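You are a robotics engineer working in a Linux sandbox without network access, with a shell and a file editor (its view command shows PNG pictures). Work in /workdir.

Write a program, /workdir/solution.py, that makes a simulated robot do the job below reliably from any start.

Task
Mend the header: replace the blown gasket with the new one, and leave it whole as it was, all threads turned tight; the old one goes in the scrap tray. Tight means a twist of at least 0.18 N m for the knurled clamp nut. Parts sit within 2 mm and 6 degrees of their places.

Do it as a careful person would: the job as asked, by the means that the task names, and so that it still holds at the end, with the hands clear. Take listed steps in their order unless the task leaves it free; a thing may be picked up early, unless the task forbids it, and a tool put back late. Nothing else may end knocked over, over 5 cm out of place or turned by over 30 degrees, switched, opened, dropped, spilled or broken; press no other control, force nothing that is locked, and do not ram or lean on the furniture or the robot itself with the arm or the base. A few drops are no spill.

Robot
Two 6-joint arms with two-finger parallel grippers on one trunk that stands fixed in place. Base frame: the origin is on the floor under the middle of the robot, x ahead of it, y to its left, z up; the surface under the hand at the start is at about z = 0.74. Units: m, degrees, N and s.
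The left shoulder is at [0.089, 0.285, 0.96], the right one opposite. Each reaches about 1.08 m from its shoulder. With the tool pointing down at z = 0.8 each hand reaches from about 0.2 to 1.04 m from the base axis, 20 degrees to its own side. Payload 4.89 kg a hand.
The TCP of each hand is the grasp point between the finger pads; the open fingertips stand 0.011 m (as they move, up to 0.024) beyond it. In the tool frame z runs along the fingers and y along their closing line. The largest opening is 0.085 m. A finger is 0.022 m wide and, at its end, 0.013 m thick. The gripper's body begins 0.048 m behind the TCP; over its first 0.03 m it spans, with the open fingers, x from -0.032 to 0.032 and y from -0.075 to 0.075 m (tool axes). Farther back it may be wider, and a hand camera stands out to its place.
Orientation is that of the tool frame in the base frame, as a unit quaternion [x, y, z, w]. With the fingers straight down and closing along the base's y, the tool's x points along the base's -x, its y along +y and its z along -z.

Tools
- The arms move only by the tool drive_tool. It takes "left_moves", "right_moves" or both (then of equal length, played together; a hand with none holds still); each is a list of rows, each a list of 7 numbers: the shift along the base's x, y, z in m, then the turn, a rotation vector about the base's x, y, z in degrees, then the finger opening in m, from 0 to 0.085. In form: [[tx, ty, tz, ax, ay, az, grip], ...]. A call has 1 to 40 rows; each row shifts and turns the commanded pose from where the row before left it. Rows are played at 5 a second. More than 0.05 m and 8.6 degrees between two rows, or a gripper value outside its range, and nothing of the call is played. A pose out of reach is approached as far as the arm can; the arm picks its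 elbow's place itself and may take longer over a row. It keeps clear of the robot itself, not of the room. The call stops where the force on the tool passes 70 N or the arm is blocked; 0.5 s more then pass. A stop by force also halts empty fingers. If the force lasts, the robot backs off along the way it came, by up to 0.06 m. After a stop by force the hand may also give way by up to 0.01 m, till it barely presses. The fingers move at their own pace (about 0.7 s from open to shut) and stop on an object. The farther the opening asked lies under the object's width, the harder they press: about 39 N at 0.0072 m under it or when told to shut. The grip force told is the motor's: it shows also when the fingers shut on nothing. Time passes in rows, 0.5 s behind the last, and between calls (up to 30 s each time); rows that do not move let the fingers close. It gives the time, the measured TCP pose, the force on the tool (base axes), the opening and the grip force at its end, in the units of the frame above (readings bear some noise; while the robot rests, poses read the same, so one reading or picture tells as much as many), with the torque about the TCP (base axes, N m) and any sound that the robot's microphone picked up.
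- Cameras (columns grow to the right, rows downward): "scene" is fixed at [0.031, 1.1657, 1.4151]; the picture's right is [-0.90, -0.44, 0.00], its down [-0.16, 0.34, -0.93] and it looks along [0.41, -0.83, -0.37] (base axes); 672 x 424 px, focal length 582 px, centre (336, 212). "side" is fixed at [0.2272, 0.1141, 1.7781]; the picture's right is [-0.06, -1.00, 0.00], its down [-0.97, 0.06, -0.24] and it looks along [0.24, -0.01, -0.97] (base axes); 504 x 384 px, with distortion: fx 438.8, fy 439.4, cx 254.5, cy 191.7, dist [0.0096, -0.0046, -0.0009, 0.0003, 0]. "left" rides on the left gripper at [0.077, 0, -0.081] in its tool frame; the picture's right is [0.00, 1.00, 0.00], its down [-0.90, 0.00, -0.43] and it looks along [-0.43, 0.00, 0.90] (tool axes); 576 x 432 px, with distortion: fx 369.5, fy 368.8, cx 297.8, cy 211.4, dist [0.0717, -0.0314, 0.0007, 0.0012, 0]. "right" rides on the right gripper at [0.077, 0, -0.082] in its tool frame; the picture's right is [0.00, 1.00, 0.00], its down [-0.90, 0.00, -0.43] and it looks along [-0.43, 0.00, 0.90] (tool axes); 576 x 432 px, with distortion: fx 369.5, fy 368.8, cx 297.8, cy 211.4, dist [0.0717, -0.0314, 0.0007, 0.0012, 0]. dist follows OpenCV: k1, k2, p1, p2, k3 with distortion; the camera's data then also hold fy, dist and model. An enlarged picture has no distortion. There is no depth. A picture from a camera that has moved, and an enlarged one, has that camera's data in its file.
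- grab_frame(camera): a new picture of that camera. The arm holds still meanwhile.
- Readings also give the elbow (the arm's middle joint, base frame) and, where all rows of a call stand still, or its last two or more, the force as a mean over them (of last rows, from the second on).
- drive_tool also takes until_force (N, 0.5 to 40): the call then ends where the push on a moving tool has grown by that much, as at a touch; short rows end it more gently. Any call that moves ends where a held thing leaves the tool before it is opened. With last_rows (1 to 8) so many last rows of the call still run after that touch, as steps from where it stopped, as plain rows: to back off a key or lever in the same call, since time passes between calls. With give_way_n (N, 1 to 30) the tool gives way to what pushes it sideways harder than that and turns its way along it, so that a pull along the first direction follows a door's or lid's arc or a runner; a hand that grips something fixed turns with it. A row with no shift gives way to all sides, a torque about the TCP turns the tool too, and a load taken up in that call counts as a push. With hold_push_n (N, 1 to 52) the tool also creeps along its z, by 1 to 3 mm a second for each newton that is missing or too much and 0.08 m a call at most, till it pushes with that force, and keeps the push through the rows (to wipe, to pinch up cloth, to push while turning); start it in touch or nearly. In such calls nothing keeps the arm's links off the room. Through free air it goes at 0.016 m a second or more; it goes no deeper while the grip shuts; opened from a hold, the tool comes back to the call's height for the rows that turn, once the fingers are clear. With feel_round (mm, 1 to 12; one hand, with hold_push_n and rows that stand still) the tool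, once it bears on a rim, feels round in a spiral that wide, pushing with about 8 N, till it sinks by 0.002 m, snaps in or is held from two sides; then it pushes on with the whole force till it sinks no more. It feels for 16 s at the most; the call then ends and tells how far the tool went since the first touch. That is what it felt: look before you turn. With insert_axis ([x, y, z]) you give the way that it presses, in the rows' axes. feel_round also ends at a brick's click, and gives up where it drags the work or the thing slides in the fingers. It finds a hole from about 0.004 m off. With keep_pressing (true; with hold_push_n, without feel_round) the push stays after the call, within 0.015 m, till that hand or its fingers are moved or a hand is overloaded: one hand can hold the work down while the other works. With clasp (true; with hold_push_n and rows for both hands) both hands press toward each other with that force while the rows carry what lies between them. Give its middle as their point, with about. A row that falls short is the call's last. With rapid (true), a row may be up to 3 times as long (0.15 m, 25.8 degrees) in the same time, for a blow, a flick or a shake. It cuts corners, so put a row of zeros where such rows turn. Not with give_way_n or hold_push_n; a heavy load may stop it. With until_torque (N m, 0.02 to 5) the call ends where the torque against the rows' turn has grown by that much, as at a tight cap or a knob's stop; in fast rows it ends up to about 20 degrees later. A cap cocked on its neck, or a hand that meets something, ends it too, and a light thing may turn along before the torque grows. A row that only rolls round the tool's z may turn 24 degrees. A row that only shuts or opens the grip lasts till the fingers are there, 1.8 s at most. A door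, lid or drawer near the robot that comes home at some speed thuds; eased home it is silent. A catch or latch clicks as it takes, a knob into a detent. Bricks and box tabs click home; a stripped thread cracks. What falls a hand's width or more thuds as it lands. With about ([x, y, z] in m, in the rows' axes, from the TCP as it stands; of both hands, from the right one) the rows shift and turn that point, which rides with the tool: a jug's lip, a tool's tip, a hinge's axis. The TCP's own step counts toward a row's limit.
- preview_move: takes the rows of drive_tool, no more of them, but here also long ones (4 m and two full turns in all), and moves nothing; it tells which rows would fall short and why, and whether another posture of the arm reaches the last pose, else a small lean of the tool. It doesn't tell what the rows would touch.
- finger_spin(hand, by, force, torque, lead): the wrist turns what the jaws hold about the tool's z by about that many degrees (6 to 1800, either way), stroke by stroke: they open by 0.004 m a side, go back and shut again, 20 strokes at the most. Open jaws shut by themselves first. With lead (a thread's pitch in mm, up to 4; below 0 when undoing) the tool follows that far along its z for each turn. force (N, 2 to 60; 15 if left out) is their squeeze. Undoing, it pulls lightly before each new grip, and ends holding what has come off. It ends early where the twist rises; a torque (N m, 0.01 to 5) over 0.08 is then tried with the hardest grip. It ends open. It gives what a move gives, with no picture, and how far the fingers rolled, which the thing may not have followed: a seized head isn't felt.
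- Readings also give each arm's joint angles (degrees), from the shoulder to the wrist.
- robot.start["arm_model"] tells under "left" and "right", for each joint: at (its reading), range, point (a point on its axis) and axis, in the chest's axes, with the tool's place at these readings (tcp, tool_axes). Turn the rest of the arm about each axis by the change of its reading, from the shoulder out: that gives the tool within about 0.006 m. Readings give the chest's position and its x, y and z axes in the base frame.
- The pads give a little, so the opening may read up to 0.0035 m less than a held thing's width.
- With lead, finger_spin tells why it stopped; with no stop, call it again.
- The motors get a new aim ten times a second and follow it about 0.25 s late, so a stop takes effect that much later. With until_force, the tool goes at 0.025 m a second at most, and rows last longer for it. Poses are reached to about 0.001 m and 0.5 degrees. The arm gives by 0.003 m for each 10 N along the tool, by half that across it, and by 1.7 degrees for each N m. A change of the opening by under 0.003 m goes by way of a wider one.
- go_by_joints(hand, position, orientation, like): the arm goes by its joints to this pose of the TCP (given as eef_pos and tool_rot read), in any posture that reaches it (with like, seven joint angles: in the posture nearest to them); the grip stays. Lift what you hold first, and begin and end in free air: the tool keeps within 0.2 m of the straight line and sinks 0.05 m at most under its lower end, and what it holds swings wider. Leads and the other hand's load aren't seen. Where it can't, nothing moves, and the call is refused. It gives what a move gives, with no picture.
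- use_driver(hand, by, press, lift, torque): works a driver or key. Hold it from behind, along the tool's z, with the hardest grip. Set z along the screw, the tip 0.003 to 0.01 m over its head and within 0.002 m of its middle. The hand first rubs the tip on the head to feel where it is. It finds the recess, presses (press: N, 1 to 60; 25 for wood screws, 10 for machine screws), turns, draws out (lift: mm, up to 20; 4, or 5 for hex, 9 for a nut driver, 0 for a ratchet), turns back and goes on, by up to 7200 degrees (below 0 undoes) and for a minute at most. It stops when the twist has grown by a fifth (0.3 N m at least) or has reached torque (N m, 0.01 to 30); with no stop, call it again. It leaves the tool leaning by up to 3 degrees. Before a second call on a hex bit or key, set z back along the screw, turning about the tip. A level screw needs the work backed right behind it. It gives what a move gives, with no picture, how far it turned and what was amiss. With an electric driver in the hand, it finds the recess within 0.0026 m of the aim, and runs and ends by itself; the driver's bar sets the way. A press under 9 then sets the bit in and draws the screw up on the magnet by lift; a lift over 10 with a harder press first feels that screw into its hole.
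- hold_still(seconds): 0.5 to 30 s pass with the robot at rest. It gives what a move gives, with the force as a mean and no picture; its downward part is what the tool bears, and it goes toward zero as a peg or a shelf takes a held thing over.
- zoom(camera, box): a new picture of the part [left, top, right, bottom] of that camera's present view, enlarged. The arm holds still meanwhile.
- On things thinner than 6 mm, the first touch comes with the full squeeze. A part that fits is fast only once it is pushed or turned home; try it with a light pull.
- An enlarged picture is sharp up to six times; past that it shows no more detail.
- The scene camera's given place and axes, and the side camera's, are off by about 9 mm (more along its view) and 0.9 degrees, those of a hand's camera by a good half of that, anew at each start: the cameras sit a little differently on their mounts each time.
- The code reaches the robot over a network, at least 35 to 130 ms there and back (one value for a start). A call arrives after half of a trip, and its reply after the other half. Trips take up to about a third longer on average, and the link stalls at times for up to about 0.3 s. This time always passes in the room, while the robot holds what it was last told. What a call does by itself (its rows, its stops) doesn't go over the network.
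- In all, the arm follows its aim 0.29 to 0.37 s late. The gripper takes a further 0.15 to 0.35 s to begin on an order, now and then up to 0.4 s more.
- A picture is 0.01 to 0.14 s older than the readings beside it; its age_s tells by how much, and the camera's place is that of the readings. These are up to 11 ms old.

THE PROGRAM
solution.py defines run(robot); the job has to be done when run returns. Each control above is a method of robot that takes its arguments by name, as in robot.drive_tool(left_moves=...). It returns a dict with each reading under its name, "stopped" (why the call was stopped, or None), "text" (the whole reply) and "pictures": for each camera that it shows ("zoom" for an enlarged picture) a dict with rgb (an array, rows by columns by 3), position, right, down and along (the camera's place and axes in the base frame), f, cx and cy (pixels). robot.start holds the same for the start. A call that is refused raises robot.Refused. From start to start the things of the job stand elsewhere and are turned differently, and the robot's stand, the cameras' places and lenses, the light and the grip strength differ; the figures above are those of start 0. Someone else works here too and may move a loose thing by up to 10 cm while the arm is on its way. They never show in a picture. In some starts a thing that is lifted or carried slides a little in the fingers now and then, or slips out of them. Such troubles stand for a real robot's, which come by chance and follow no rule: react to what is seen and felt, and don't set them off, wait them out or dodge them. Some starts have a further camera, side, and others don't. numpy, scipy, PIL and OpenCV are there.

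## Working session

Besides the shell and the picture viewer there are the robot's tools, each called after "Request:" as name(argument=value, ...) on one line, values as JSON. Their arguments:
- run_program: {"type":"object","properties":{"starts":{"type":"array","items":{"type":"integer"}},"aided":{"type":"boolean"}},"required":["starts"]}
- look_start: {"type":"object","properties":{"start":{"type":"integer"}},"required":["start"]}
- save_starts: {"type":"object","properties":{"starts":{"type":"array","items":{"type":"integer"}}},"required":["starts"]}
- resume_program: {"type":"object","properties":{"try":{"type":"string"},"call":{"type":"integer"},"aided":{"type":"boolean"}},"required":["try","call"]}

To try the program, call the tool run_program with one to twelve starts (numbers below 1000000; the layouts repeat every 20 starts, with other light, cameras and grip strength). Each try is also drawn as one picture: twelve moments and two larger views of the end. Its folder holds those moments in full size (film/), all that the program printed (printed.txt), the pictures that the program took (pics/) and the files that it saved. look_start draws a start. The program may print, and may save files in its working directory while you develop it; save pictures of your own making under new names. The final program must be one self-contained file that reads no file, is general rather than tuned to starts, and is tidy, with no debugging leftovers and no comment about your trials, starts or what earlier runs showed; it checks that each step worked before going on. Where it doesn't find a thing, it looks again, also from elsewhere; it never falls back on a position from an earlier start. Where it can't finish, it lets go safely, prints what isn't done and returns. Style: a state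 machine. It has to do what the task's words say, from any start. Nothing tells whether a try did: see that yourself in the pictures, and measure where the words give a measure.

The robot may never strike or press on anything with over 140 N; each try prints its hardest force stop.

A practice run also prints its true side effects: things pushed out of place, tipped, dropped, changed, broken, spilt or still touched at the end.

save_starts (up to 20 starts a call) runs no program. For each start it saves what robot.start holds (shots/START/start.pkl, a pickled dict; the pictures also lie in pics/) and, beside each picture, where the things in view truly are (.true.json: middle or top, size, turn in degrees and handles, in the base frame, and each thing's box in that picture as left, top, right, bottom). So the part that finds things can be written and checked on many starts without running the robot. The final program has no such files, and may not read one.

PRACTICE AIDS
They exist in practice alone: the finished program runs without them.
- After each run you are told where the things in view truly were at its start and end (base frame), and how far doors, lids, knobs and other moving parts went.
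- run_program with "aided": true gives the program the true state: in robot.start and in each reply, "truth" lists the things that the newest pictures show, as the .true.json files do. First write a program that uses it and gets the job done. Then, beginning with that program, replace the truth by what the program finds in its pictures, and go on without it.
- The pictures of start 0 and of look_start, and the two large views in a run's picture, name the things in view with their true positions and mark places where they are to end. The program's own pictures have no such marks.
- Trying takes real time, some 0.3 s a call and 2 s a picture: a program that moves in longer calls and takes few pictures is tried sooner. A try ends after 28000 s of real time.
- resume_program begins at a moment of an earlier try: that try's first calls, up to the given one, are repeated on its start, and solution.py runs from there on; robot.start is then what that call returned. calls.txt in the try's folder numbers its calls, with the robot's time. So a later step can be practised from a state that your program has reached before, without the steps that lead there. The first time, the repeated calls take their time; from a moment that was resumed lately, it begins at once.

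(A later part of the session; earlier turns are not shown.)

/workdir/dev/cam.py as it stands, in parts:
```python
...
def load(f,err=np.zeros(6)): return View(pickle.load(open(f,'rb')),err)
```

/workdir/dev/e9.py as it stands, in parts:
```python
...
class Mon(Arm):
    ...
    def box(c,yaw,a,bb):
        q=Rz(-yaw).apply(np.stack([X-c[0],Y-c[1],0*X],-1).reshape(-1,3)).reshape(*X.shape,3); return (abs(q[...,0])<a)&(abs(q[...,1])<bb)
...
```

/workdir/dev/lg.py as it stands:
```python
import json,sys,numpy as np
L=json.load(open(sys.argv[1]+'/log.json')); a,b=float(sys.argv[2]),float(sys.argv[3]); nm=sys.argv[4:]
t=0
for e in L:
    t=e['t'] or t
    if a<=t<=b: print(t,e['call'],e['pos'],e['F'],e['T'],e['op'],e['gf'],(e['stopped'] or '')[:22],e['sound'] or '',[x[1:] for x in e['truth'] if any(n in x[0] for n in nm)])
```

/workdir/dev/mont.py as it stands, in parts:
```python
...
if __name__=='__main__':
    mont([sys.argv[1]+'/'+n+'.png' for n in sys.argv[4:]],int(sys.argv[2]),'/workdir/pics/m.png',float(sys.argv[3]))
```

Request:
run_program(starts=[1,2,3,4,5,6,7,8,9,10,11,12], aided=true)

```text
start 1: the program ran to its end; ended at 269 s after 132 calls; force stops 0; side effects: wh header is still touched; picture: runs/013_start1/film.png
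truly, at the start (base frame, m): new gasket middle [0.471, -0.12, 0.759], turned -86.0 degrees; header casting middle [0.456, 0.075, 0.788], turned -90.0 degrees; clamp yoke middle [0.427, 0.075, 0.798], turned -90.0 degrees; knurled clamp nut middle [0.427, 0.11, 0.823], turned -90.0 degrees; knurled clamp nut middle [0.427, 0.04, 0.823], turned -90.0 degrees; blown gasket middle [0.427, 0.075, 0.771], turned -90.0 degrees; scrap tray top [0.302, -0.021, 0.744], turned -76.0 degrees; wet header leaflet middle [0.626, 0.003, 0.873], turned -92.0 degrees; gasket rest middle [0.471, -0.12, 0.749], turned -86.0 degrees; whistle leaflet middle [0.631, -0.435, 0.873], turned -90.0 degrees; whistle lever middle [0.333, -0.309, 0.764], turned -90.0 degrees; scrap tray middle [0.302, -0.021, 0.751], turned -76.0 degrees; valve spring middle [0.263, -0.26, 0.759], turned -90.0 degrees; steel ball middle [0.263, -0.31, 0.761], turned -90.0 degrees; acorn nut middle [0.339, -0.413, 0.763], turned -90.0 degrees
truly, at the end (base frame, m): new gasket middle [0.471, -0.12, 0.759], turned -86.0 degrees; header casting middle [0.305, 0.124, 0.758], turned -90.0 degrees; clamp yoke middle [0.376, -0.15, 0.757], turned -90.0 degrees; knurled clamp nut middle [0.277, -0.134, 0.748], turned 35.0 degrees; knurled clamp nut middle [0.453, -0.21, 0.748], turned 42.0 degrees; blown gasket middle [0.277, 0.123, 0.741], turned -90.0 degrees; scrap tray top [0.302, -0.021, 0.744], turned -76.0 degrees; scrap tray middle [0.302, -0.021, 0.751], turned -76.0 degrees; gasket rest middle [0.471, -0.12, 0.749], turned -86.0 degrees; whistle leaflet middle [0.631, -0.435, 0.873], turned -90.0 degrees; whistle bell middle [0.333, -0.535, 0.773], turned -90.0 degrees; spacer sleeve middle [0.333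, -0.47, 0.771], turned -90.0 degrees; wet header leaflet middle [0.626, 0.003, 0.873], turned -92.0 degrees; acorn nut middle [0.339, -0.413, 0.763], turned -90.0 degrees; valve bonnet middle [0.263, -0.485, 0.768], turned -90.0 degrees; valve spring middle [0.263, -0.26, 0.759], turned -90.0 degrees
MOVED 103.7 nut0 [0.427, 0.04, 0.83] 87.0 -> [0.427, 0.04, 0.835] 87.0 0 hand [0.427 0.04  0.856]
MOVED 192.9 nut1 [0.427, 0.11, 0.83] 88.0 -> [0.427, 0.11, 0.835] 88.0 0 hand [0.426 0.11  0.856]
MOVED 246.6 old [0.427, 0.075, 0.771] -90.0 -> [0.427, 0.075, 0.848] -90.0 0 hand [0.426 0.075 0.896]
MOVED 249.9 old [0.427, 0.075, 0.848] -90.0 -> [0.278, 0.123, 0.847] -90.0 0 hand [0.277 0.123 0.894]
MOVED 251.6 old [0.278, 0.123, 0.847] -90.0 -> [0.278, 0.123, 0.756] -90.0 0 hand [0.277 0.123 0.803]
MOVED 254.8 old [0.278, 0.123, 0.756] -90.0 -> [0.277, 0.123, 0.741] -90.0 0 hand [0.277 0.124 0.788]
EMPTY t 268.7 [0.2775 0.1241 0.7862] e [1.  0.2 2.3] F [2.1, 0.5, 4.2] T [0.01, -0.17, 0.04] 0.0367 1.2 
FAILED empty old

start 2: the program ran to its end; ended at 259 s after 128 calls; force stops 0; side effects: wh header is still touched; picture: runs/013_start2/film.png
truly, at the start (base frame, m): new gasket middle [0.579, -0.095, 0.759], turned -90.0 degrees; header casting middle [0.556, 0.125, 0.788], turned -90.0 degrees; clamp yoke middle [0.527, 0.125, 0.798], turned -90.0 degrees; knurled clamp nut middle [0.527, 0.16, 0.823], turned -90.0 degrees; knurled clamp nut middle [0.527, 0.09, 0.823], turned -90.0 degrees; blown gasket middle [0.527, 0.125, 0.771], turned -90.0 degrees; scrap tray top [0.427, -0.031, 0.744], turned -95.0 degrees; gasket rest middle [0.579, -0.095, 0.749], turned -90.0 degrees; wet header leaflet middle [0.731, 0.055, 0.873], turned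 -90.0 degrees; scrap tray middle [0.427, -0.031, 0.751], turned -95.0 degrees; whistle lever middle [0.433, -0.259, 0.764], turned -90.0 degrees; valve spring middle [0.363, -0.21, 0.759], turned -90.0 degrees; steel ball middle [0.363, -0.26, 0.761], turned -90.0 degrees; whistle leaflet middle [0.731, -0.385, 0.873], turned -90.0 degrees; valve plunger middle [0.363, -0.315, 0.763], turned -90.0 degrees; acorn nut middle [0.439, -0.363, 0.763], turned -90.0 degrees
truly, at the end (base frame, m): new gasket middle [0.579, -0.095, 0.759], turned -90.0 degrees; header casting middle [0.406, 0.125, 0.758], turned -90.0 degrees; clamp yoke middle [0.427, 0.209, 0.757], turned -90.0 degrees; knurled clamp nut middle [0.538, -0.179, 0.748], turned 17.0 degrees; knurled clamp nut middle [0.517, -0.027, 0.748], turned -60.0 degrees; blown gasket middle [0.377, 0.125, 0.741], turned -90.0 degrees; scrap tray top [0.427, -0.031, 0.744], turned -95.0 degrees; scrap tray middle [0.427, -0.031, 0.751], turned -95.0 degrees; gasket rest middle [0.579, -0.095, 0.749], turned -90.0 degrees; whistle bell middle [0.433, -0.485, 0.773], turned -90.0 degrees; valve spring middle [0.363, -0.21, 0.759], turned -90.0 degrees; spacer sleeve middle [0.433, -0.42, 0.771], turned -90.0 degrees; valve bonnet middle [0.363, -0.435, 0.768], turned -90.0 degrees; wet header leaflet middle [0.731, 0.055, 0.873], turned -90.0 degrees; copper washer middle [0.363, -0.5, 0.759], turned -90.0 degrees; acorn nut middle [0.439, -0.363, 0.763], turned -90.0 degrees
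SLIDE 219.0 yoke [   0.2    0.4   31.  -180.     0. ] -> [   0.4    0.5   32.8 -180.     0. ] z 0.803 0.0242 36.1
MOVED 239.5 old [0.527, 0.125, 0.771] -90.0 -> [0.527, 0.125, 0.846] -90.0 0 hand [0.527 0.125 0.894]
MOVED 242.4 old [0.527, 0.125, 0.846] -90.0 -> [0.38, 0.127, 0.848] -90.0 0 hand [0.38  0.126 0.895]
MOVED 244.1 old [0.38, 0.127, 0.848] -90.0 -> [0.38, 0.126, 0.753] -90.0 0 hand [0.38  0.126 0.801]
MOVED 247.1 old [0.38, 0.126, 0.753] -90.0 -> [0.379, 0.125, 0.741] -90.0 0 hand [0.378 0.125 0.789]
EMPTY t 258.5 [0.3801 0.1249 0.7861] e [ 1.1 -0.1  1.6] F [1.9, 0.4, 3.7] T [0.01, -0.14, 0.04] 0.037 1.4 
FAILED empty old

start 3: the program ran to its end; ended at 305 s after 165 calls; force stops 0; side effects: wh gasket is still touched; picture: runs/013_start3/film.png
truly, at the start (base frame, m): new gasket middle [0.44, 0.017, 0.759], turned -84.0 degrees; header casting middle [0.556, 0.125, 0.788], turned -90.0 degrees; clamp yoke middle [0.527, 0.125, 0.798], turned -90.0 degrees; knurled clamp nut middle [0.527, 0.16, 0.823], turned -90.0 degrees; knurled clamp nut middle [0.527, 0.09, 0.823], turned -90.0 degrees; blown gasket middle [0.527, 0.125, 0.771], turned -90.0 degrees; scrap tray top [0.39, 0.188, 0.744], turned -94.0 degrees; wet header leaflet middle [0.727, 0.051, 0.873], turned -91.0 degrees; gasket rest middle [0.44, 0.017, 0.749], turned -84.0 degrees; whistle lever middle [0.433, -0.259, 0.764], turned -90.0 degrees; valve spring middle [0.363, -0.21, 0.759], turned -90.0 degrees; steel ball middle [0.363, -0.26, 0.761], turned -90.0 degrees; valve plunger middle [0.363, -0.315, 0.763], turned -90.0 degrees; whistle leaflet middle [0.731, -0.385, 0.873], turned -90.0 degrees; acorn nut middle [0.439, -0.363, 0.763], turned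 -90.0 degrees; scrap tray middle [0.39, 0.188, 0.751], turned -94.0 degrees
truly, at the end (base frame, m): new gasket middle [0.526, 0.124, 0.829], turned -90.0 degrees; header casting middle [0.559, -0.067, 0.756], turned -90.0 degrees; clamp yoke middle [0.378, -0.07, 0.757], turned -90.0 degrees; knurled clamp nut middle [0.534, -0.152, 0.748], turned 18.0 degrees; knurled clamp nut middle [0.367, 0.053, 0.748], turned -62.0 degrees; blown gasket middle [0.392, 0.189, 0.745], turned -93.0 degrees; scrap tray top [0.39, 0.188, 0.744], turned -94.0 degrees; gasket rest middle [0.441, 0.017, 0.749], turned -84.0 degrees; scrap tray middle [0.39, 0.188, 0.751], turned -94.0 degrees; wet header leaflet middle [0.727, 0.051, 0.873], turned -91.0 degrees; whistle bell middle [0.433, -0.485, 0.773], turned -90.0 degrees; spacer sleeve middle [0.433, -0.42, 0.771], turned -90.0 degrees; valve bonnet middle [0.363, -0.435, 0.768], turned -90.0 degrees; copper washer middle [0.363, -0.5, 0.759], turned -90.0 degrees; acorn nut middle [0.439, -0.363, 0.763], turned -90.0 degrees; pivot pin middle [0.36, -0.37, 0.761], turned -90.0 degrees
MOVED 282.1 old [0.392, 0.189, 0.752] -94.0 -> [0.392, 0.189, 0.745] -93.0 0 hand [0.392 0.189 0.766]
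new seat dz 59.0 (array([0.526, 0.124, 0.829]), -90.0) 2 t 305.2
FAILED jam

start 4: the program ran to its end; ended at 261 s after 128 calls; force stops 0; side effects: wh header is still touched; picture: runs/013_start4/film.png
truly, at the start (base frame, m): new gasket middle [0.633, -0.143, 0.759], turned -93.0 degrees; header casting middle [0.656, 0.075, 0.788], turned -90.0 degrees; clamp yoke middle [0.627, 0.075, 0.798], turned -90.0 degrees; knurled clamp nut middle [0.627, 0.11, 0.823], turned -90.0 degrees; knurled clamp nut middle [0.627, 0.04, 0.823], turned -90.0 degrees; blown gasket middle [0.627, 0.075, 0.771], turned -90.0 degrees; scrap tray top [0.502, -0.038, 0.744], turned 85.0 degrees; valve spring middle [0.463, -0.26, 0.759], turned -90.0 degrees; whistle lever middle [0.533, -0.309, 0.764], turned -90.0 degrees; steel ball middle [0.463, -0.31, 0.761], turned -90.0 degrees; valve plunger middle [0.463, -0.365, 0.763], turned -90.0 degrees; gasket rest middle [0.633, -0.143, 0.749], turned -93.0 degrees; acorn nut middle [0.539, -0.413, 0.763], turned -90.0 degrees; scrap tray middle [0.502, -0.038, 0.751], turned 85.0 degrees; pivot pin middle [0.46, -0.42, 0.761], turned -90.0 degrees; whistle parts board middle [0.499, -0.435, 0.753], turned -90.0 degrees
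truly, at the end (base frame, m): new gasket middle [0.633, -0.143, 0.759], turned -93.0 degrees; header casting middle [0.505, 0.106, 0.758], turned -90.0 degrees; clamp yoke middle [0.632, -0.25, 0.757], turned -180.0 degrees; knurled clamp nut middle [0.537, -0.15, 0.748], turned 25.0 degrees; knurled clamp nut middle [0.524, 0.187, 0.748], turned 31.0 degrees; blown gasket middle [0.477, 0.106, 0.741], turned -90.0 degrees; scrap tray top [0.502, -0.038, 0.744], turned 85.0 degrees; scrap tray middle [0.502, -0.038, 0.751], turned 85.0 degrees; gasket rest middle [0.633, -0.143, 0.749], turned -93.0 degrees; whistle bell middle [0.533, -0.535, 0.773], turned -90.0 degrees; valve bonnet middle [0.463, -0.485, 0.768], turned -90.0 degrees; spacer sleeve middle [0.533, -0.47, 0.771], turned -90.0 degrees; copper washer middle [0.463, -0.55, 0.759], turned -90.0 degrees; pivot pin middle [0.46, -0.42, 0.761], turned -90.0 degrees; valve plunger middle [0.463, -0.365, 0.763], turned -90.0 degrees; acorn nut middle [0.539, -0.413, 0.763], turned -90.0 degrees
SLIDE 218.1 yoke [  -0.2    0.    31.3 -179.7    0. ] -> [   0.1   -0.1   37.9 -179.9    0. ] z 0.890 0.0242 35.8
put at other z t 222.4 [ 0.6315 -0.2496  0.7947] e [-1.2 -0.3  0. ] F [-0.3, 0.7, -0.3] T [0.04, -0.02, 0.0] 0.0242 36.2 stopped in row 9 (left hand): the force on the tool changed by as much as was asked; the commanded pose now lies on the row's line, as far along as the tool got
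MOVED 239.0 old [0.627, 0.075, 0.771] -90.0 -> [0.627, 0.075, 0.846] -90.0 0 hand [0.626 0.074 0.894]
MOVED 242.2 old [0.627, 0.075, 0.846] -90.0 -> [0.476, 0.106, 0.846] -90.0 0 hand [0.476 0.105 0.894]
MOVED 243.9 old [0.476, 0.106, 0.846] -90.0 -> [0.476, 0.107, 0.753] -90.0 0 hand [0.476 0.106 0.801]
MOVED 246.9 old [0.476, 0.107, 0.753] -90.0 -> [0.477, 0.106, 0.741] -90.0 0 hand [0.477 0.106 0.788]
EMPTY t 260.5 [0.4783 0.1059 0.7863] e [ 0.3 -0.6  1.1] F [1.7, -0.1, 3.1] T [0.03, -0.12, -0.01] 0.0367 1.2 
FAILED empty old

start 5: the program ran to its end; ended at 264 s after 132 calls; force stops 0; side effects: wh header is still touched; picture: runs/013_start5/film.png
truly, at the start (base frame, m): new gasket middle [0.6, -0.084, 0.759], turned -107.0 degrees; header casting middle [0.656, 0.075, 0.788], turned -90.0 degrees; clamp yoke middle [0.627, 0.075, 0.798], turned -90.0 degrees; knurled clamp nut middle [0.627, 0.11, 0.823], turned -90.0 degrees; knurled clamp nut middle [0.627, 0.04, 0.823], turned -90.0 degrees; blown gasket middle [0.627, 0.075, 0.771], turned -90.0 degrees; scrap tray top [0.464, -0.028, 0.744], turned -86.0 degrees; whistle leaflet middle [0.831, -0.435, 0.873], turned -90.0 degrees; whistle lever middle [0.533, -0.309, 0.764], turned -90.0 degrees; acorn nut middle [0.539, -0.413, 0.763], turned -90.0 degrees; gasket rest middle [0.6, -0.084, 0.749], turned -107.0 degrees; valve spring middle [0.463, -0.26, 0.759], turned -90.0 degrees; steel ball middle [0.463, -0.31, 0.761], turned -90.0 degrees; valve plunger middle [0.463, -0.365, 0.763], turned -90.0 degrees; wet header leaflet middle [0.822, 0.002, 0.873], turned -91.0 degrees; spacer sleeve middle [0.533, -0.47, 0.771], turned -90.0 degrees
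truly, at the end (base frame, m): new gasket middle [0.6, -0.084, 0.759], turned -107.0 degrees; header casting middle [0.504, 0.117, 0.758], turned -90.0 degrees; clamp yoke middle [0.669, -0.168, 0.757], turned -90.0 degrees; knurled clamp nut middle [0.568, -0.184, 0.748], turned 18.0 degrees; knurled clamp nut middle [0.492, -0.137, 0.748], turned 24.0 degrees; blown gasket middle [0.474, 0.116, 0.741], turned -90.0 degrees; scrap tray top [0.464, -0.028, 0.744], turned -86.0 degrees; scrap tray middle [0.464, -0.028, 0.751], turned -86.0 degrees; gasket rest middle [0.6, -0.084, 0.749], turned -107.0 degrees; whistle bell middle [0.533, -0.535, 0.773], turned -90.0 degrees; valve bonnet middle [0.463, -0.485, 0.768], turned -90.0 degrees; spacer sleeve middle [0.533, -0.47, 0.771], turned -90.0 degrees; copper washer middle [0.463, -0.55, 0.759], turned -90.0 degrees; pivot pin middle [0.46, -0.42, 0.761], turned -90.0 degrees; valve plunger middle [0.463, -0.365, 0.763], turned -90.0 degrees; wet header leaflet middle [0.822, 0.002, 0.873], turned -91.0 degrees
SLIDE 195.9 nut1 [ -0.   -0.1  20.3 -66.1   0. ] -> [ -0.    0.2  20.4 -72.2   0. ] z 0.877 0.0249 33.3
MOVED 244.6 old [0.627, 0.075, 0.771] -90.0 -> [0.627, 0.075, 0.846] -90.0 0 hand [0.628 0.075 0.894]
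MOVED 247.8 old [0.627, 0.075, 0.845] -90.0 -> [0.475, 0.117, 0.847] -90.0 0 hand [0.475 0.117 0.894]
MOVED 249.5 old [0.475, 0.117, 0.847] -90.0 -> [0.476, 0.117, 0.753] -90.0 0 hand [0.476 0.117 0.801]
MOVED 252.4 old [0.476, 0.117, 0.753] -90.0 -> [0.477, 0.116, 0.741] -90.0 0 hand [0.477 0.116 0.789]
EMPTY t 264.1 [0.4775 0.1163 0.7861] e [0.5 1.4 1.4] F [0.2, -0.2, 5.3] T [-0.01, -0.12, 0.0] 0.0363 0.4 
FAILED empty old

start 6: the program ran to its end; ended at 274 s after 129 calls; force stops 0; side effects: wh header is still touched; picture: runs/013_start6/film.png
truly, at the start (base frame, m): new gasket middle [0.562, -0.013, 0.759], turned -97.0 degrees; header casting middle [0.606, 0.175, 0.788], turned -90.0 degrees; clamp yoke middle [0.577, 0.175, 0.798], turned -90.0 degrees; knurled clamp nut middle [0.577, 0.21, 0.823], turned -90.0 degrees; knurled clamp nut middle [0.577, 0.14, 0.823], turned -90.0 degrees; blown gasket middle [0.577, 0.175, 0.771], turned -90.0 degrees; scrap tray top [0.458, 0.053, 0.744], turned -91.0 degrees; whistle lever middle [0.483, -0.209, 0.764], turned -90.0 degrees; gasket rest middle [0.562, -0.013, 0.749], turned -97.0 degrees; whistle leaflet middle [0.781, -0.335, 0.873], turned -90.0 degrees; wet header leaflet middle [0.778, 0.103, 0.873], turned -90.0 degrees; valve spring middle [0.413, -0.16, 0.759], turned -90.0 degrees; steel ball middle [0.413, -0.21, 0.761], turned -90.0 degrees; acorn nut middle [0.489, -0.313, 0.763], turned -90.0 degrees; valve plunger middle [0.413, -0.265, 0.763], turned -90.0 degrees; scrap tray middle [0.458, 0.053, 0.751], turned -91.0 degrees
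truly, at the end (base frame, m): new gasket middle [0.562, -0.013, 0.759], turned -97.0 degrees; header casting middle [0.457, 0.194, 0.758], turned -90.0 degrees; clamp yoke middle [0.621, -0.118, 0.757], turned -90.0 degrees; knurled clamp nut middle [0.635, 0.023, 0.748], turned -72.0 degrees; knurled clamp nut middle [0.475, 0.278, 0.748], turned 25.0 degrees; blown gasket middle [0.429, 0.194, 0.741], turned -90.0 degrees; scrap tray top [0.458, 0.053, 0.744], turned -91.0 degrees; scrap tray middle [0.458, 0.053, 0.751], turned -91.0 degrees; gasket rest middle [0.562, -0.013, 0.749], turned -97.0 degrees; whistle bell middle [0.483, -0.435, 0.773], turned -90.0 degrees; copper washer middle [0.413, -0.45, 0.759], turned -90.0 degrees; valve bonnet middle [0.413, -0.385, 0.768], turned -90.0 degrees; wet header leaflet middle [0.778, 0.103, 0.873], turned -90.0 degrees; spacer sleeve middle [0.483, -0.37, 0.771], turned -90.0 degrees; valve spring middle [0.413, -0.16, 0.759], turned -90.0 degrees; pivot pin middle [0.41, -0.32, 0.761], turned -90.0 degrees
MOVED 106.3 nut0 [0.577, 0.14, 0.831] 87.0 -> [0.577, 0.14, 0.837] 87.0 0 hand [0.577 0.14  0.857]
MOVED 192.6 nut1 [0.577, 0.21, 0.831] 87.0 -> [0.578, 0.21, 0.836] 87.0 0 hand [0.577 0.21  0.856]
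MOVED 251.9 old [0.577, 0.175, 0.771] -90.0 -> [0.577, 0.175, 0.847] -90.0 0 hand [0.577 0.175 0.894]
SLIDE 251.9 casting [  -0.3  -29.    30.6 -180.     0. ] -> [ -0.8 -29.3  30.3 180.    0. ] z 0.894 0.0279 29.3
SLIDE 253.1 casting [ -0.8 -29.3  30.3 180.    0. ] -> [   0.2  -29.4   30.1 -180.     0. ] z 0.894 0.0279 29.6
MOVED 255.2 old [0.577, 0.175, 0.847] -90.0 -> [0.429, 0.194, 0.846] -90.0 0 hand [0.429 0.194 0.894]
MOVED 257.0 old [0.429, 0.194, 0.846] -90.0 -> [0.429, 0.194, 0.754] -90.0 0 hand [0.429 0.194 0.801]
MOVED 260.3 old [0.428, 0.194, 0.753] -90.0 -> [0.429, 0.194, 0.741] -90.0 0 hand [0.429 0.194 0.788]
EMPTY t 274.0 [0.4295 0.1943 0.7861] e [ 2.8 -0.1  1.5] F [2.1, -0.2, 3.5] T [0.03, -0.16, 0.0] 0.0368 1.2 
FAILED empty old

start 7: the program ran to its end; ended at 302 s after 161 calls; force stops 0; side effects: wh gasket is still touched; picture: runs/013_start7/film.png
truly, at the start (base frame, m): new gasket middle [0.536, -0.179, 0.759], turned -98.0 degrees; header casting middle [0.556, 0.025, 0.788], turned -90.0 degrees; clamp yoke middle [0.527, 0.025, 0.798], turned -90.0 degrees; knurled clamp nut middle [0.527, 0.06, 0.823], turned -90.0 degrees; knurled clamp nut middle [0.527, -0.01, 0.823], turned -90.0 degrees; blown gasket middle [0.527, 0.025, 0.771], turned -90.0 degrees; scrap tray top [0.393, -0.168, 0.744], turned -72.0 degrees; gasket rest middle [0.536, -0.179, 0.749], turned -98.0 degrees; whistle lever middle [0.433, -0.359, 0.764], turned -90.0 degrees; wet header leaflet middle [0.731, -0.045, 0.873], turned -90.0 degrees; whistle leaflet middle [0.731, -0.485, 0.873], turned -90.0 degrees; valve spring middle [0.363, -0.31, 0.759], turned -90.0 degrees; scrap tray middle [0.393, -0.168, 0.751], turned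 -72.0 degrees; steel ball middle [0.363, -0.36, 0.761], turned -90.0 degrees; acorn nut middle [0.439, -0.463, 0.763], turned -90.0 degrees; valve plunger middle [0.363, -0.415, 0.763], turned -90.0 degrees
truly, at the end (base frame, m): new gasket middle [0.527, 0.024, 0.809], turned -90.0 degrees; header casting middle [0.406, 0.024, 0.756], turned -90.0 degrees; clamp yoke middle [0.425, 0.109, 0.757], turned -90.0 degrees; knurled clamp nut middle [0.425, -0.051, 0.748], turned 32.0 degrees; knurled clamp nut middle [0.537, -0.266, 0.748], turned 41.0 degrees; blown gasket middle [0.394, -0.168, 0.745], turned -72.0 degrees; scrap tray top [0.393, -0.168, 0.744], turned -72.0 degrees; wet header leaflet middle [0.731, -0.045, 0.873], turned -90.0 degrees; gasket rest middle [0.536, -0.179, 0.749], turned -98.0 degrees; scrap tray middle [0.393, -0.168, 0.751], turned -72.0 degrees; spacer sleeve middle [0.433, -0.52, 0.771], turned -90.0 degrees; whistle bell middle [0.433, -0.585, 0.773], turned -90.0 degrees; acorn nut middle [0.439, -0.463, 0.763], turned -90.0 degrees; valve bonnet middle [0.363, -0.535, 0.768], turned -90.0 degrees; valve plunger middle [0.363, -0.415, 0.763], turned -90.0 degrees; pivot pin middle [0.36, -0.47, 0.761], turned -90.0 degrees
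MOVED 100.8 nut0 [0.527, -0.01, 0.83] 87.0 -> [0.527, -0.01, 0.835] 87.0 0 hand [ 0.527 -0.01   0.856]
SLIDE 217.3 yoke [  0.2   0.   30.4 179.8   0. ] -> [  0.7   0.2  32.8 179.8   0. ] z 0.890 0.0239 38.7
SLIDE 267.9 old [  0.1  -0.   13.1 179.8   0. ] -> [   0.    -0.2   13.3 -179.8    0. ] z 0.881 0.0435 39.3
MOVED 275.4 old [0.394, -0.168, 0.753] -72.0 -> [0.394, -0.168, 0.745] -72.0 0 hand [ 0.394 -0.168  0.766]
SLIDE 293.3 new [  -0.1    0.7   16.4 -179.8    1. ] -> [  0.2  -0.2  15.9 179.2   1. ] z 0.865 0.0441 39.8
new seat dz 37.7 (array([0.527, 0.024, 0.808]), -90.0) 1 t 301.3
FAILED jam

start 8: the program ran to its end; ended at 263 s after 133 calls; force stops 0; side effects: wh header is still touched; picture: runs/013_start8/film.png
truly, at the start (base frame, m): new gasket middle [0.566, -0.106, 0.759], turned -99.0 degrees; header casting middle [0.556, 0.075, 0.788], turned -90.0 degrees; clamp yoke middle [0.527, 0.075, 0.798], turned -90.0 degrees; knurled clamp nut middle [0.527, 0.11, 0.823], turned -90.0 degrees; knurled clamp nut middle [0.527, 0.04, 0.823], turned -90.0 degrees; blown gasket middle [0.527, 0.075, 0.771], turned -90.0 degrees; scrap tray top [0.417, -0.077, 0.744], turned -81.0 degrees; gasket rest middle [0.566, -0.106, 0.749], turned -99.0 degrees; whistle lever middle [0.433, -0.309, 0.764], turned -90.0 degrees; scrap tray middle [0.417, -0.077, 0.751], turned -81.0 degrees; valve spring middle [0.363, -0.26, 0.759], turned -90.0 degrees; steel ball middle [0.363, -0.31, 0.761], turned -90.0 degrees; wet header leaflet middle [0.731, 0.005, 0.873], turned -90.0 degrees; valve plunger middle [0.363, -0.365, 0.763], turned -90.0 degrees; acorn nut middle [0.439, -0.413, 0.763], turned -90.0 degrees; whistle leaflet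 middle [0.731, -0.435, 0.873], turned -90.0 degrees
truly, at the end (base frame, m): new gasket middle [0.566, -0.106, 0.759], turned -99.0 degrees; header casting middle [0.405, 0.075, 0.758], turned -90.0 degrees; clamp yoke middle [0.536, -0.222, 0.757], turned -90.0 degrees; knurled clamp nut middle [0.44, -0.186, 0.748], turned 30.0 degrees; knurled clamp nut middle [0.416, 0.158, 0.748], turned 38.0 degrees; blown gasket middle [0.376, 0.075, 0.741], turned -90.0 degrees; scrap tray top [0.417, -0.077, 0.744], turned -81.0 degrees; scrap tray middle [0.417, -0.077, 0.751], turned -81.0 degrees; gasket rest middle [0.566, -0.106, 0.749], turned -99.0 degrees; whistle bell middle [0.433, -0.535, 0.773], turned -90.0 degrees; spacer sleeve middle [0.433, -0.47, 0.771], turned -90.0 degrees; valve spring middle [0.363, -0.26, 0.759], turned -90.0 degrees; valve bonnet middle [0.363, -0.485, 0.768], turned -90.0 degrees; acorn nut middle [0.439, -0.413, 0.763], turned -90.0 degrees; wet header leaflet middle [0.731, 0.005, 0.873], turned -90.0 degrees; copper washer middle [0.363, -0.55, 0.759], turned -90.0 degrees
MOVED 242.4 old [0.527, 0.075, 0.771] -90.0 -> [0.527, 0.075, 0.847] -90.0 0 hand [0.527 0.075 0.895]
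MOVED 245.5 old [0.527, 0.075, 0.847] -90.0 -> [0.377, 0.074, 0.848] -90.0 0 hand [0.376 0.074 0.896]
MOVED 247.2 old [0.377, 0.074, 0.848] -90.0 -> [0.377, 0.074, 0.754] -90.0 0 hand [0.376 0.074 0.802]
MOVED 250.5 old [0.377, 0.074, 0.754] -90.0 -> [0.376, 0.075, 0.741] -90.0 0 hand [0.376 0.074 0.789]
EMPTY t 262.6 [0.3768 0.0745 0.7862] e [ 0.  -0.8  1.3] F [1.6, 0.1, 2.1] T [-0.01, -0.08, -0.01] 0.0362 0.7 
FAILED empty old

start 9: the program ran to its end; ended at 305 s after 164 calls; force stops 0; side effects: wh gasket is still touched; picture: runs/013_start9/film.png
truly, at the start (base frame, m): new gasket middle [0.398, -0.135, 0.759], turned -84.0 degrees; header casting middle [0.456, 0.075, 0.788], turned -90.0 degrees; clamp yoke middle [0.427, 0.075, 0.798], turned -90.0 degrees; knurled clamp nut middle [0.427, 0.11, 0.823], turned -90.0 degrees; knurled clamp nut middle [0.427, 0.04, 0.823], turned -90.0 degrees; blown gasket middle [0.427, 0.075, 0.771], turned -90.0 degrees; scrap tray top [0.285, -0.011, 0.744], turned -85.0 degrees; wet header leaflet middle [0.631, 0.005, 0.873], turned -90.0 degrees; whistle leaflet middle [0.631, -0.435, 0.873], turned -90.0 degrees; gasket rest middle [0.398, -0.135, 0.749], turned -84.0 degrees
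truly, at the end (base frame, m): new gasket middle [0.428, 0.074, 0.815], turned -90.0 degrees; header casting middle [0.306, 0.129, 0.756], turned -90.0 degrees; clamp yoke middle [0.302, -0.149, 0.757], turned -90.0 degrees; knurled clamp nut middle [0.461, -0.218, 0.748], turned 20.0 degrees; knurled clamp nut middle [0.466, -0.078, 0.748], turned -57.0 degrees; blown gasket middle [0.285, -0.01, 0.745], turned -90.0 degrees; scrap tray top [0.285, -0.011, 0.744], turned -85.0 degrees; scrap tray middle [0.285, -0.011, 0.751], turned -85.0 degrees; wet header leaflet middle [0.631, 0.005, 0.873], turned -90.0 degrees; gasket rest middle [0.398, -0.135, 0.749], turned -84.0 degrees; whistle leaflet middle [0.631, -0.435, 0.873], turned -90.0 degrees; whistle bell middle [0.333, -0.535, 0.773], turned -90.0 degrees; spacer sleeve middle [0.333, -0.47, 0.771], turned -90.0 degrees; acorn nut middle [0.339, -0.413, 0.763], turned -90.0 degrees; valve spring middle [0.263, -0.26, 0.759], turned -90.0 degrees; valve bonnet middle [0.263, -0.485, 0.768], turned -90.0 degrees
MOVED 188.3 nut1 [0.427, 0.11, 0.83] 73.0 -> [0.428, 0.11, 0.835] 73.0 0 hand [0.427 0.11  0.856]
SLIDE 274.2 old [ -0.2   0.6  13.  179.8   0. ] -> [ -1.6   0.3  14.1 176.1   1. ] z 0.880 0.0436 26.6
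MOVED 281.4 old [0.285, -0.01, 0.752] -89.0 -> [0.285, -0.01, 0.745] -90.0 0 hand [ 0.286 -0.012  0.766]
SLIDE 297.4 new [ -0.    0.3  16.3 180.    1. ] -> [  -0.2   -0.3   16.  -179.9    1. ] z 0.864 0.044 30.0
new seat dz 43.8 (array([0.428, 0.074, 0.815]), -90.0) 2 t 304.9
FAILED jam

start 10: the program ran to its end; ended at 588 s after 283 calls; force stops 0; side effects: none; picture: runs/013_start10/film.png
truly, at the start (base frame, m): new gasket middle [0.51, 0.022, 0.759], turned -104.0 degrees; header casting middle [0.556, 0.175, 0.788], turned -90.0 degrees; clamp yoke middle [0.527, 0.175, 0.798], turned -90.0 degrees; knurled clamp nut middle [0.527, 0.21, 0.823], turned -90.0 degrees; knurled clamp nut middle [0.527, 0.14, 0.823], turned -90.0 degrees; blown gasket middle [0.527, 0.175, 0.771], turned -90.0 degrees; scrap tray top [0.376, 0.004, 0.744], turned -86.0 degrees; wet header leaflet middle [0.732, 0.103, 0.873], turned -91.0 degrees; gasket rest middle [0.51, 0.022, 0.749], turned -104.0 degrees; whistle lever middle [0.433, -0.209, 0.764], turned -90.0 degrees; scrap tray middle [0.376, 0.004, 0.751], turned -86.0 degrees; valve spring middle [0.363, -0.16, 0.759], turned -90.0 degrees; whistle leaflet middle [0.731, -0.335, 0.873], turned -90.0 degrees; valve plunger middle [0.363, -0.265, 0.763], turned -90.0 degrees; acorn nut middle [0.439, -0.313, 0.763], turned -90.0 degrees
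truly, at the end (base frame, m): new gasket middle [0.527, 0.175, 0.771], turned -90.0 degrees; header casting middle [0.555, 0.175, 0.788], turned -90.0 degrees; clamp yoke middle [0.528, 0.175, 0.798], turned -90.0 degrees; knurled clamp nut middle [0.527, 0.21, 0.823], turned -5.0 degrees; knurled clamp nut middle [0.527, 0.14, 0.823], turned -11.0 degrees; blown gasket middle [0.376, 0.003, 0.745], turned -86.0 degrees; scrap tray top [0.376, 0.004, 0.744], turned -86.0 degrees; gasket rest middle [0.51, 0.022, 0.749], turned -104.0 degrees; scrap tray middle [0.376, 0.004, 0.751], turned -86.0 degrees; wet header leaflet middle [0.732, 0.103, 0.873], turned -91.0 degrees; whistle bell middle [0.433, -0.435, 0.773], turned -90.0 degrees; spacer sleeve middle [0.433, -0.37, 0.771], turned -90.0 degrees; copper washer middle [0.363, -0.45, 0.759], turned -90.0 degrees; valve bonnet middle [0.363, -0.385, 0.768], turned -90.0 degrees; valve spring middle [0.363, -0.16, 0.759], turned -90.0 degrees; acorn nut middle [0.439, -0.313, 0.763], turned -90.0 degrees
SLIDE 279.9 old [  0.2  -0.4  14.5 179.9   0. ] -> [   0.5   -0.4   14.1 -179.9    0. ] z 0.879 0.044 37.0
MOVED 287.5 old [0.376, 0.003, 0.752] -86.0 -> [0.376, 0.003, 0.745] -86.0 0 hand [0.376 0.004 0.766]
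torque 6 t 464.4 [0.5265 0.1404 0.8392] e [0. 0. 0.] F [0.2, -0.1, -0.2] T [0.03, 0.03, -0.15] 0.0255 30.7 stopped in row 11 (left hand): the torque grew by the amount asked; the commanded pose is now the measured one
: 18.0 strokes: 2 stopped: the twist at the wrist rose to the torque asked for 1.0 (array([0.527, 0.14 , 0.823]), -11.0)
nut1 seat dz 5.9 (array([0.527, 0.209, 0.836]), 23.0) 0 t 504.3
MOVED 507.2 nut1 [0.527, 0.209, 0.836] 23.0 -> [0.527, 0.21, 0.83] 21.0 0 hand [0.528 0.21  0.856]
torque 6 t 567.6 [0.5275 0.2098 0.8443] e [0. 0. 0.] F [2.2, 0.2, -0.4] T [0.05, 0.01, 0.03] 0.025 31.9 stopped in row 10 (left hand): the torque grew by the amount asked; the commanded pose is now the measured one
: 8.0 strokes: 2 stopped: the twist at the wrist rose to the torque asked for 17.0 (array([0.527, 0.21 , 0.823]), -5.0)
DONE 588.2

start 11: the program ran to its end; ended at 311 s after 166 calls; force stops 0; side effects: wh gasket is still touched; picture: runs/013_start11/film.png
truly, at the start (base frame, m): new gasket middle [0.449, -0.091, 0.759], turned -95.0 degrees; header casting middle [0.456, 0.075, 0.788], turned -90.0 degrees; clamp yoke middle [0.427, 0.075, 0.798], turned -90.0 degrees; knurled clamp nut middle [0.427, 0.11, 0.823], turned -90.0 degrees; knurled clamp nut middle [0.427, 0.04, 0.823], turned -90.0 degrees; blown gasket middle [0.427, 0.075, 0.771], turned -90.0 degrees; scrap tray top [0.29, -0.123, 0.744], turned -55.0 degrees; whistle leaflet middle [0.631, -0.435, 0.873], turned -90.0 degrees; wet header leaflet middle [0.631, 0.005, 0.873], turned -90.0 degrees; gasket rest middle [0.449, -0.091, 0.749], turned -95.0 degrees; whistle lever middle [0.333, -0.309, 0.764], turned -90.0 degrees
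truly, at the end (base frame, m): new gasket middle [0.426, 0.074, 0.83], turned -90.0 degrees; header casting middle [0.306, 0.074, 0.756], turned -90.0 degrees; clamp yoke middle [0.436, -0.21, 0.757], turned -90.0 degrees; knurled clamp nut middle [0.321, -0.006, 0.748], turned 35.0 degrees; knurled clamp nut middle [0.317, 0.158, 0.748], turned 41.0 degrees; blown gasket middle [0.291, -0.124, 0.745], turned 125.0 degrees; scrap tray top [0.29, -0.123, 0.744], turned -55.0 degrees; gasket rest middle [0.449, -0.091, 0.749], turned -95.0 degrees; wet header leaflet middle [0.631, 0.005, 0.873], turned -90.0 degrees; scrap tray middle [0.29, -0.123, 0.751], turned -55.0 degrees; whistle leaflet middle [0.631, -0.435, 0.873], turned -90.0 degrees; whistle bell middle [0.333, -0.535, 0.773], turned -90.0 degrees; spacer sleeve middle [0.333, -0.47, 0.771], turned -90.0 degrees; acorn nut middle [0.339, -0.413, 0.763], turned -90.0 degrees; valve spring middle [0.263, -0.26, 0.759], turned -90.0 degrees; whistle parts board middle [0.299, -0.435, 0.753], turned -90.0 degrees
MOVED 105.6 nut0 [0.427, 0.04, 0.83] 87.0 -> [0.427, 0.04, 0.835] 86.0 0 hand [0.427 0.04  0.856]
MOVED 288.6 old [0.291, -0.124, 0.752] 125.0 -> [0.291, -0.124, 0.745] 125.0 0 hand [ 0.291 -0.124  0.766]
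new seat dz 59.2 (array([0.426, 0.074, 0.83 ]), -90.0) 0 t 310.9
FAILED jam

start 12: the program ran to its end; ended at 572 s after 276 calls; force stops 0; side effects: none; picture: runs/013_start12/film.png
truly, at the start (base frame, m): new gasket middle [0.9, -0.069, 0.759], turned -74.0 degrees; header casting middle [0.906, 0.125, 0.788], turned -90.0 degrees; clamp yoke middle [0.877, 0.125, 0.798], turned -90.0 degrees; knurled clamp nut middle [0.877, 0.16, 0.823], turned -90.0 degrees; knurled clamp nut middle [0.877, 0.09, 0.823], turned -90.0 degrees; blown gasket middle [0.877, 0.125, 0.771], turned -90.0 degrees; scrap tray top [0.735, 0.013, 0.744], turned -109.0 degrees; valve spring middle [0.713, -0.21, 0.759], turned -90.0 degrees; steel ball middle [0.713, -0.26, 0.761], turned -90.0 degrees; valve plunger middle [0.713, -0.315, 0.763], turned -90.0 degrees; scrap tray middle [0.735, 0.013, 0.751], turned -109.0 degrees; whistle lever middle [0.783, -0.259, 0.764], turned -90.0 degrees; pivot pin middle [0.71, -0.37, 0.761], turned -90.0 degrees
truly, at the end (base frame, m): new gasket middle [0.877, 0.125, 0.771], turned -90.0 degrees; header casting middle [0.905, 0.124, 0.788], turned -90.0 degrees; clamp yoke middle [0.877, 0.125, 0.798], turned -90.0 degrees; knurled clamp nut middle [0.877, 0.16, 0.823], turned -11.0 degrees; knurled clamp nut middle [0.877, 0.09, 0.823], turned -5.0 degrees; blown gasket middle [0.736, 0.013, 0.745], turned -109.0 degrees; scrap tray top [0.735, 0.013, 0.744], turned -109.0 degrees; scrap tray middle [0.735, 0.013, 0.751], turned -109.0 degrees; gasket rest middle [0.9, -0.069, 0.749], turned -74.0 degrees; wet header leaflet middle [1.081, 0.055, 0.873], turned -90.0 degrees; valve spring middle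 [0.713, -0.21, 0.759], turned -90.0 degrees; whistle lever middle [0.783, -0.259, 0.764], turned -90.0 degrees; steel ball middle [0.713, -0.26, 0.761], turned -90.0 degrees; valve bonnet middle [0.713, -0.435, 0.768], turned -90.0 degrees; copper washer middle [0.713, -0.5, 0.759], turned -90.0 degrees; pivot pin middle [0.71, -0.37, 0.761], turned -90.0 degrees
plan yoke [-0.154 -0.24 ] -90 clear 0.016
MOVED 104.0 nut0 [0.877, 0.09, 0.83] 92.0 -> [0.877, 0.089, 0.835] 92.0 0 hand [0.877 0.09  0.858]
put at other z t 115.4 [ 0.8225 -0.0318  0.7705] e [-0.2 -0.5  0. ] F [0.0, -0.1, -0.1] T [-0.01, -0.02, -0.01] 0.026 37.2 stopped in row 14 (left hand): the force on the tool changed by as much as was asked; the commanded pose now lies on the row's line, as far along as the tool got
SLIDE 237.3 casting [   0.1  -28.8   30.5 -180.     0. ] -> [ -0.1 -29.2  30.  180.    0. ] z 0.894 0.0279 35.6
SLIDE 242.1 casting [ -0.1 -29.2  30.  180.    0. ] -> [  -0.4  -28.6   30.1 -180.     0. ] z 0.801 0.0279 36.3
SLIDE 245.4 casting [  -0.4  -28.6   30.1 -180.     0. ] -> [  0.4 -29.1  30.6 180.    0. ] z 0.787 0.0279 36.5
SLIDE 265.0 old [  -0.4    0.5   14.1 -180.     0. ] -> [ -0.2   0.2  14.6 180.    1. ] z 0.865 0.0441 24.6
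MOVED 275.9 old [0.736, 0.013, 0.752] -109.0 -> [0.736, 0.013, 0.745] -109.0 0 hand [0.735 0.013 0.766]
torque 6 t 450.4 [0.877  0.0899 0.8389] e [0. 0. 0.] F [0.1, 1.5, 0.4] T [0.04, -0.07, -0.08] 0.025 35.2 stopped in row 10 (left hand): the torque grew by the amount asked; the commanded pose is now the measured one
: 9.0 strokes: 2 stopped: the twist at the wrist rose to the torque asked for 22.0 (array([0.877, 0.09 , 0.823]), -5.0)
torque 6 t 551.8 [0.8764 0.1601 0.8391] e [0. 0. 0.] F [0.1, 0.3, 0.0] T [0.03, 0.03, -0.29] 0.0251 35.8 stopped in row 10 (left hand): the torque grew by the amount asked; the commanded pose is now the measured one
: 0.0 strokes: 2 stopped: the twist at the wrist rose to the torque asked for -7.0 (array([0.877, 0.16 , 0.823]), -11.0)
DONE 572.0
```

```bash
cd /workdir && cat > dev/mk.py <<'E'
import sys,glob,pickle,cv2,numpy as np
# usage: mk.py cols scale run/tag ... ; tag may carry :l,t,r,b
def get(spec):
    spec,*box=spec.split(':'); d,tag=spec.split('/'); k=0
    if '#' in tag: tag,k=tag.split('#'); k=int(k)
    f=sorted(glob.glob(f'/workdir/runs/{d}/*_{tag}.pkl') or glob.glob(f'/workdir/runs/{d}/{tag}*.pkl'))[k]
    im=np.ascontiguousarray(pickle.load(open(f,'rb'))['rgb'][:,:,::-1])
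    if box: l,t,r,b=map(int,box[0].split(',')); im=cv2.resize(im[t:b,l:r],(576,432),interpolation=cv2.INTER_CUBIC)
    return cv2.resize(im,(576,432)),d.split('_')[1]+' '+f.split('/')[-1][:-4]
cols,sc=int(sys.argv[1]),float(sys.argv[2]); ims=[]
for s in sys.argv[3:]:
    im,n=get(s); im=cv2.resize(im,None,fx=sc,fy=sc,interpolation=cv2.INTER_AREA); cv2.putText(im,n,(4,14),0,0.5,(0,255,255),1); ims.append(im)
while len(ims)%cols: ims.append(ims[0]*0)
cv2.imwrite('/workdir/pics/m.png',np.vstack([np.hstack(ims[j:j+cols]) for j in range(0,len(ims),cols)]))
E
python3 dev/mk.py 3 1 013_start1/casting_at 013_start1/casting_held 013_start1/casting_put 013_start10/casting_at 013_start10/casting_held 013_start10/casting_put; python3 dev/lg.py runs/013_start1 240 258 blown casting | cut -c1-220; grep -n "" runs/013_start1/calls.txt | sed -n 112,126p
```

```text
240.1 drive_tool [0.4277, 0.0751, 0.8183] [-0.5, -0.1, -0.1] [-0.02, 0.01, 0.0] 0.0405 0.0   [[[0.456, 0.075, 0.788], -90.0, 0], [[0.427, 0.075, 0.771], -90.0, 0]]
241.0 drive_tool [0.4259, 0.0749, 0.818] [-0.7, -0.5, 0.8] [-0.04, 0.03, 0.01] 0.0405 0.0   [[[0.456, 0.075, 0.788], -90.0, 0], [[0.427, 0.075, 0.771], -90.0, 0]]
241.0 pic casting_at [0.4259, 0.0749, 0.818] [-0.7, -0.5, 0.8] [-0.04, 0.03, 0.01] 0.0405 0.0   [[[0.456, 0.075, 0.788], -90.0, 0], [[0.427, 0.075, 0.771], -90.0, 0]]
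242.7 drive_tool [0.4262, 0.0749, 0.818] [1.9, 0.2, -0.3] [-0.01, 0.04, 0.03] 0.0279 31.5   [[[0.455, 0.075, 0.788], -90.0, 0], [[0.427, 0.075, 0.771], -90.0, 0]]
242.7 again [0.4262, 0.0749, 0.818] [1.9, 0.2, -0.3] [-0.01, 0.04, 0.03] 0.0279 31.5   [[[0.455, 0.075, 0.788], -90.0, 0], [[0.427, 0.075, 0.771], -90.0, 0]]
246.6 drive_tool [0.4263, 0.0753, 0.8956] [-0.6, 0.0, -3.3] [0.01, 0.03, -0.01] 0.0279 31.9   [[[0.455, 0.076, 0.866], -90.0, 0], [[0.427, 0.075, 0.848], -90.0, 0]]
247.8 drive_tool [0.4262, 0.0753, 0.8954] [-0.2, 0.6, -2.2] [0.01, 0.01, -0.01] 0.0279 31.7   [[[0.455, 0.076, 0.866], -90.0, 0], [[0.427, 0.075, 0.848], -90.0, 0]]
247.8 pic casting_held [0.4262, 0.0753, 0.8954] [-0.2, 0.6, -2.2] [0.01, 0.01, -0.01] 0.0279 31.7   [[[0.455, 0.076, 0.866], -90.0, 0], [[0.427, 0.075, 0.848], -90.0, 0]]
249.9 drive_tool [0.2772, 0.1233, 0.8944] [0.8, 0.2, -3.5] [-0.02, 0.01, 0.0] 0.0279 31.2   [[[0.306, 0.123, 0.864], -90.0, 0], [[0.278, 0.123, 0.847], -90.0, 0]]
251.6 drive_tool [0.2773, 0.1231, 0.8029] [0.1, -0.3, -3.2] [0.0, 0.03, 0.05] 0.0279 32.0   [[[0.306, 0.123, 0.773], -90.0, 0], [[0.278, 0.123, 0.756], -90.0, 0]]
251.6 pic casting_low [0.2773, 0.1231, 0.8029] [0.1, -0.3, -3.2] [0.0, 0.03, 0.05] 0.0279 32.0   [[[0.307, 0.123, 0.773], -90.0, 0], [[0.278, 0.123, 0.756], -90.0, 0]]
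254.8 drive_tool [0.277, 0.1236, 0.7881] [0.0, -0.5, -2.4] [0.03, -0.01, 0.02] 0.0279 31.9 stopped in row 12 (lef  [[[0.306, 0.124, 0.758], -90.0, 0], [[0.277, 0.123, 0.741], -90.0, 0]]
256.2 drive_tool [0.277, 0.1236, 0.7881] [-0.1, 0.5, 0.0] [-0.02, -0.04, -0.02] 0.0402 0.2   [[[0.306, 0.124, 0.758], -90.0, 0], [[0.277, 0.124, 0.741], -90.0, 0]]
257.7 drive_tool [0.2768, 0.1224, 0.8723] [0.7, -0.5, -0.1] [0.0, -0.02, 0.02] 0.0402 0.1   [[[0.306, 0.124, 0.758], -90.0, 0], [[0.277, 0.124, 0.741], -90.0, 0]]
257.7 pic casting_put [0.2768, 0.1224, 0.8723] [0.7, -0.5, -0.1] [0.0, -0.02, 0.02] 0.0402 0.1   [[[0.306, 0.124, 0.758], -90.0, 0], [[0.277, 0.124, 0.741], -90.0, 0]]
112:112 242.7 s drive_tool
113:113 246.6 s drive_tool
114:114 247.8 s drive_tool
115:115 247.9 s grab_frame
116:116 249.9 s drive_tool
117:117 251.6 s drive_tool
118:118 251.7 s grab_frame
119:119 254.8 s drive_tool
120:120 256.2 s drive_tool
121:121 257.7 s drive_tool
122:122 257.8 s grab_frame
123:123 259.5 s drive_tool
124:124 260.8 s drive_tool
125:125 260.9 s grab_frame
126:126 262.3 s drive_tool
```

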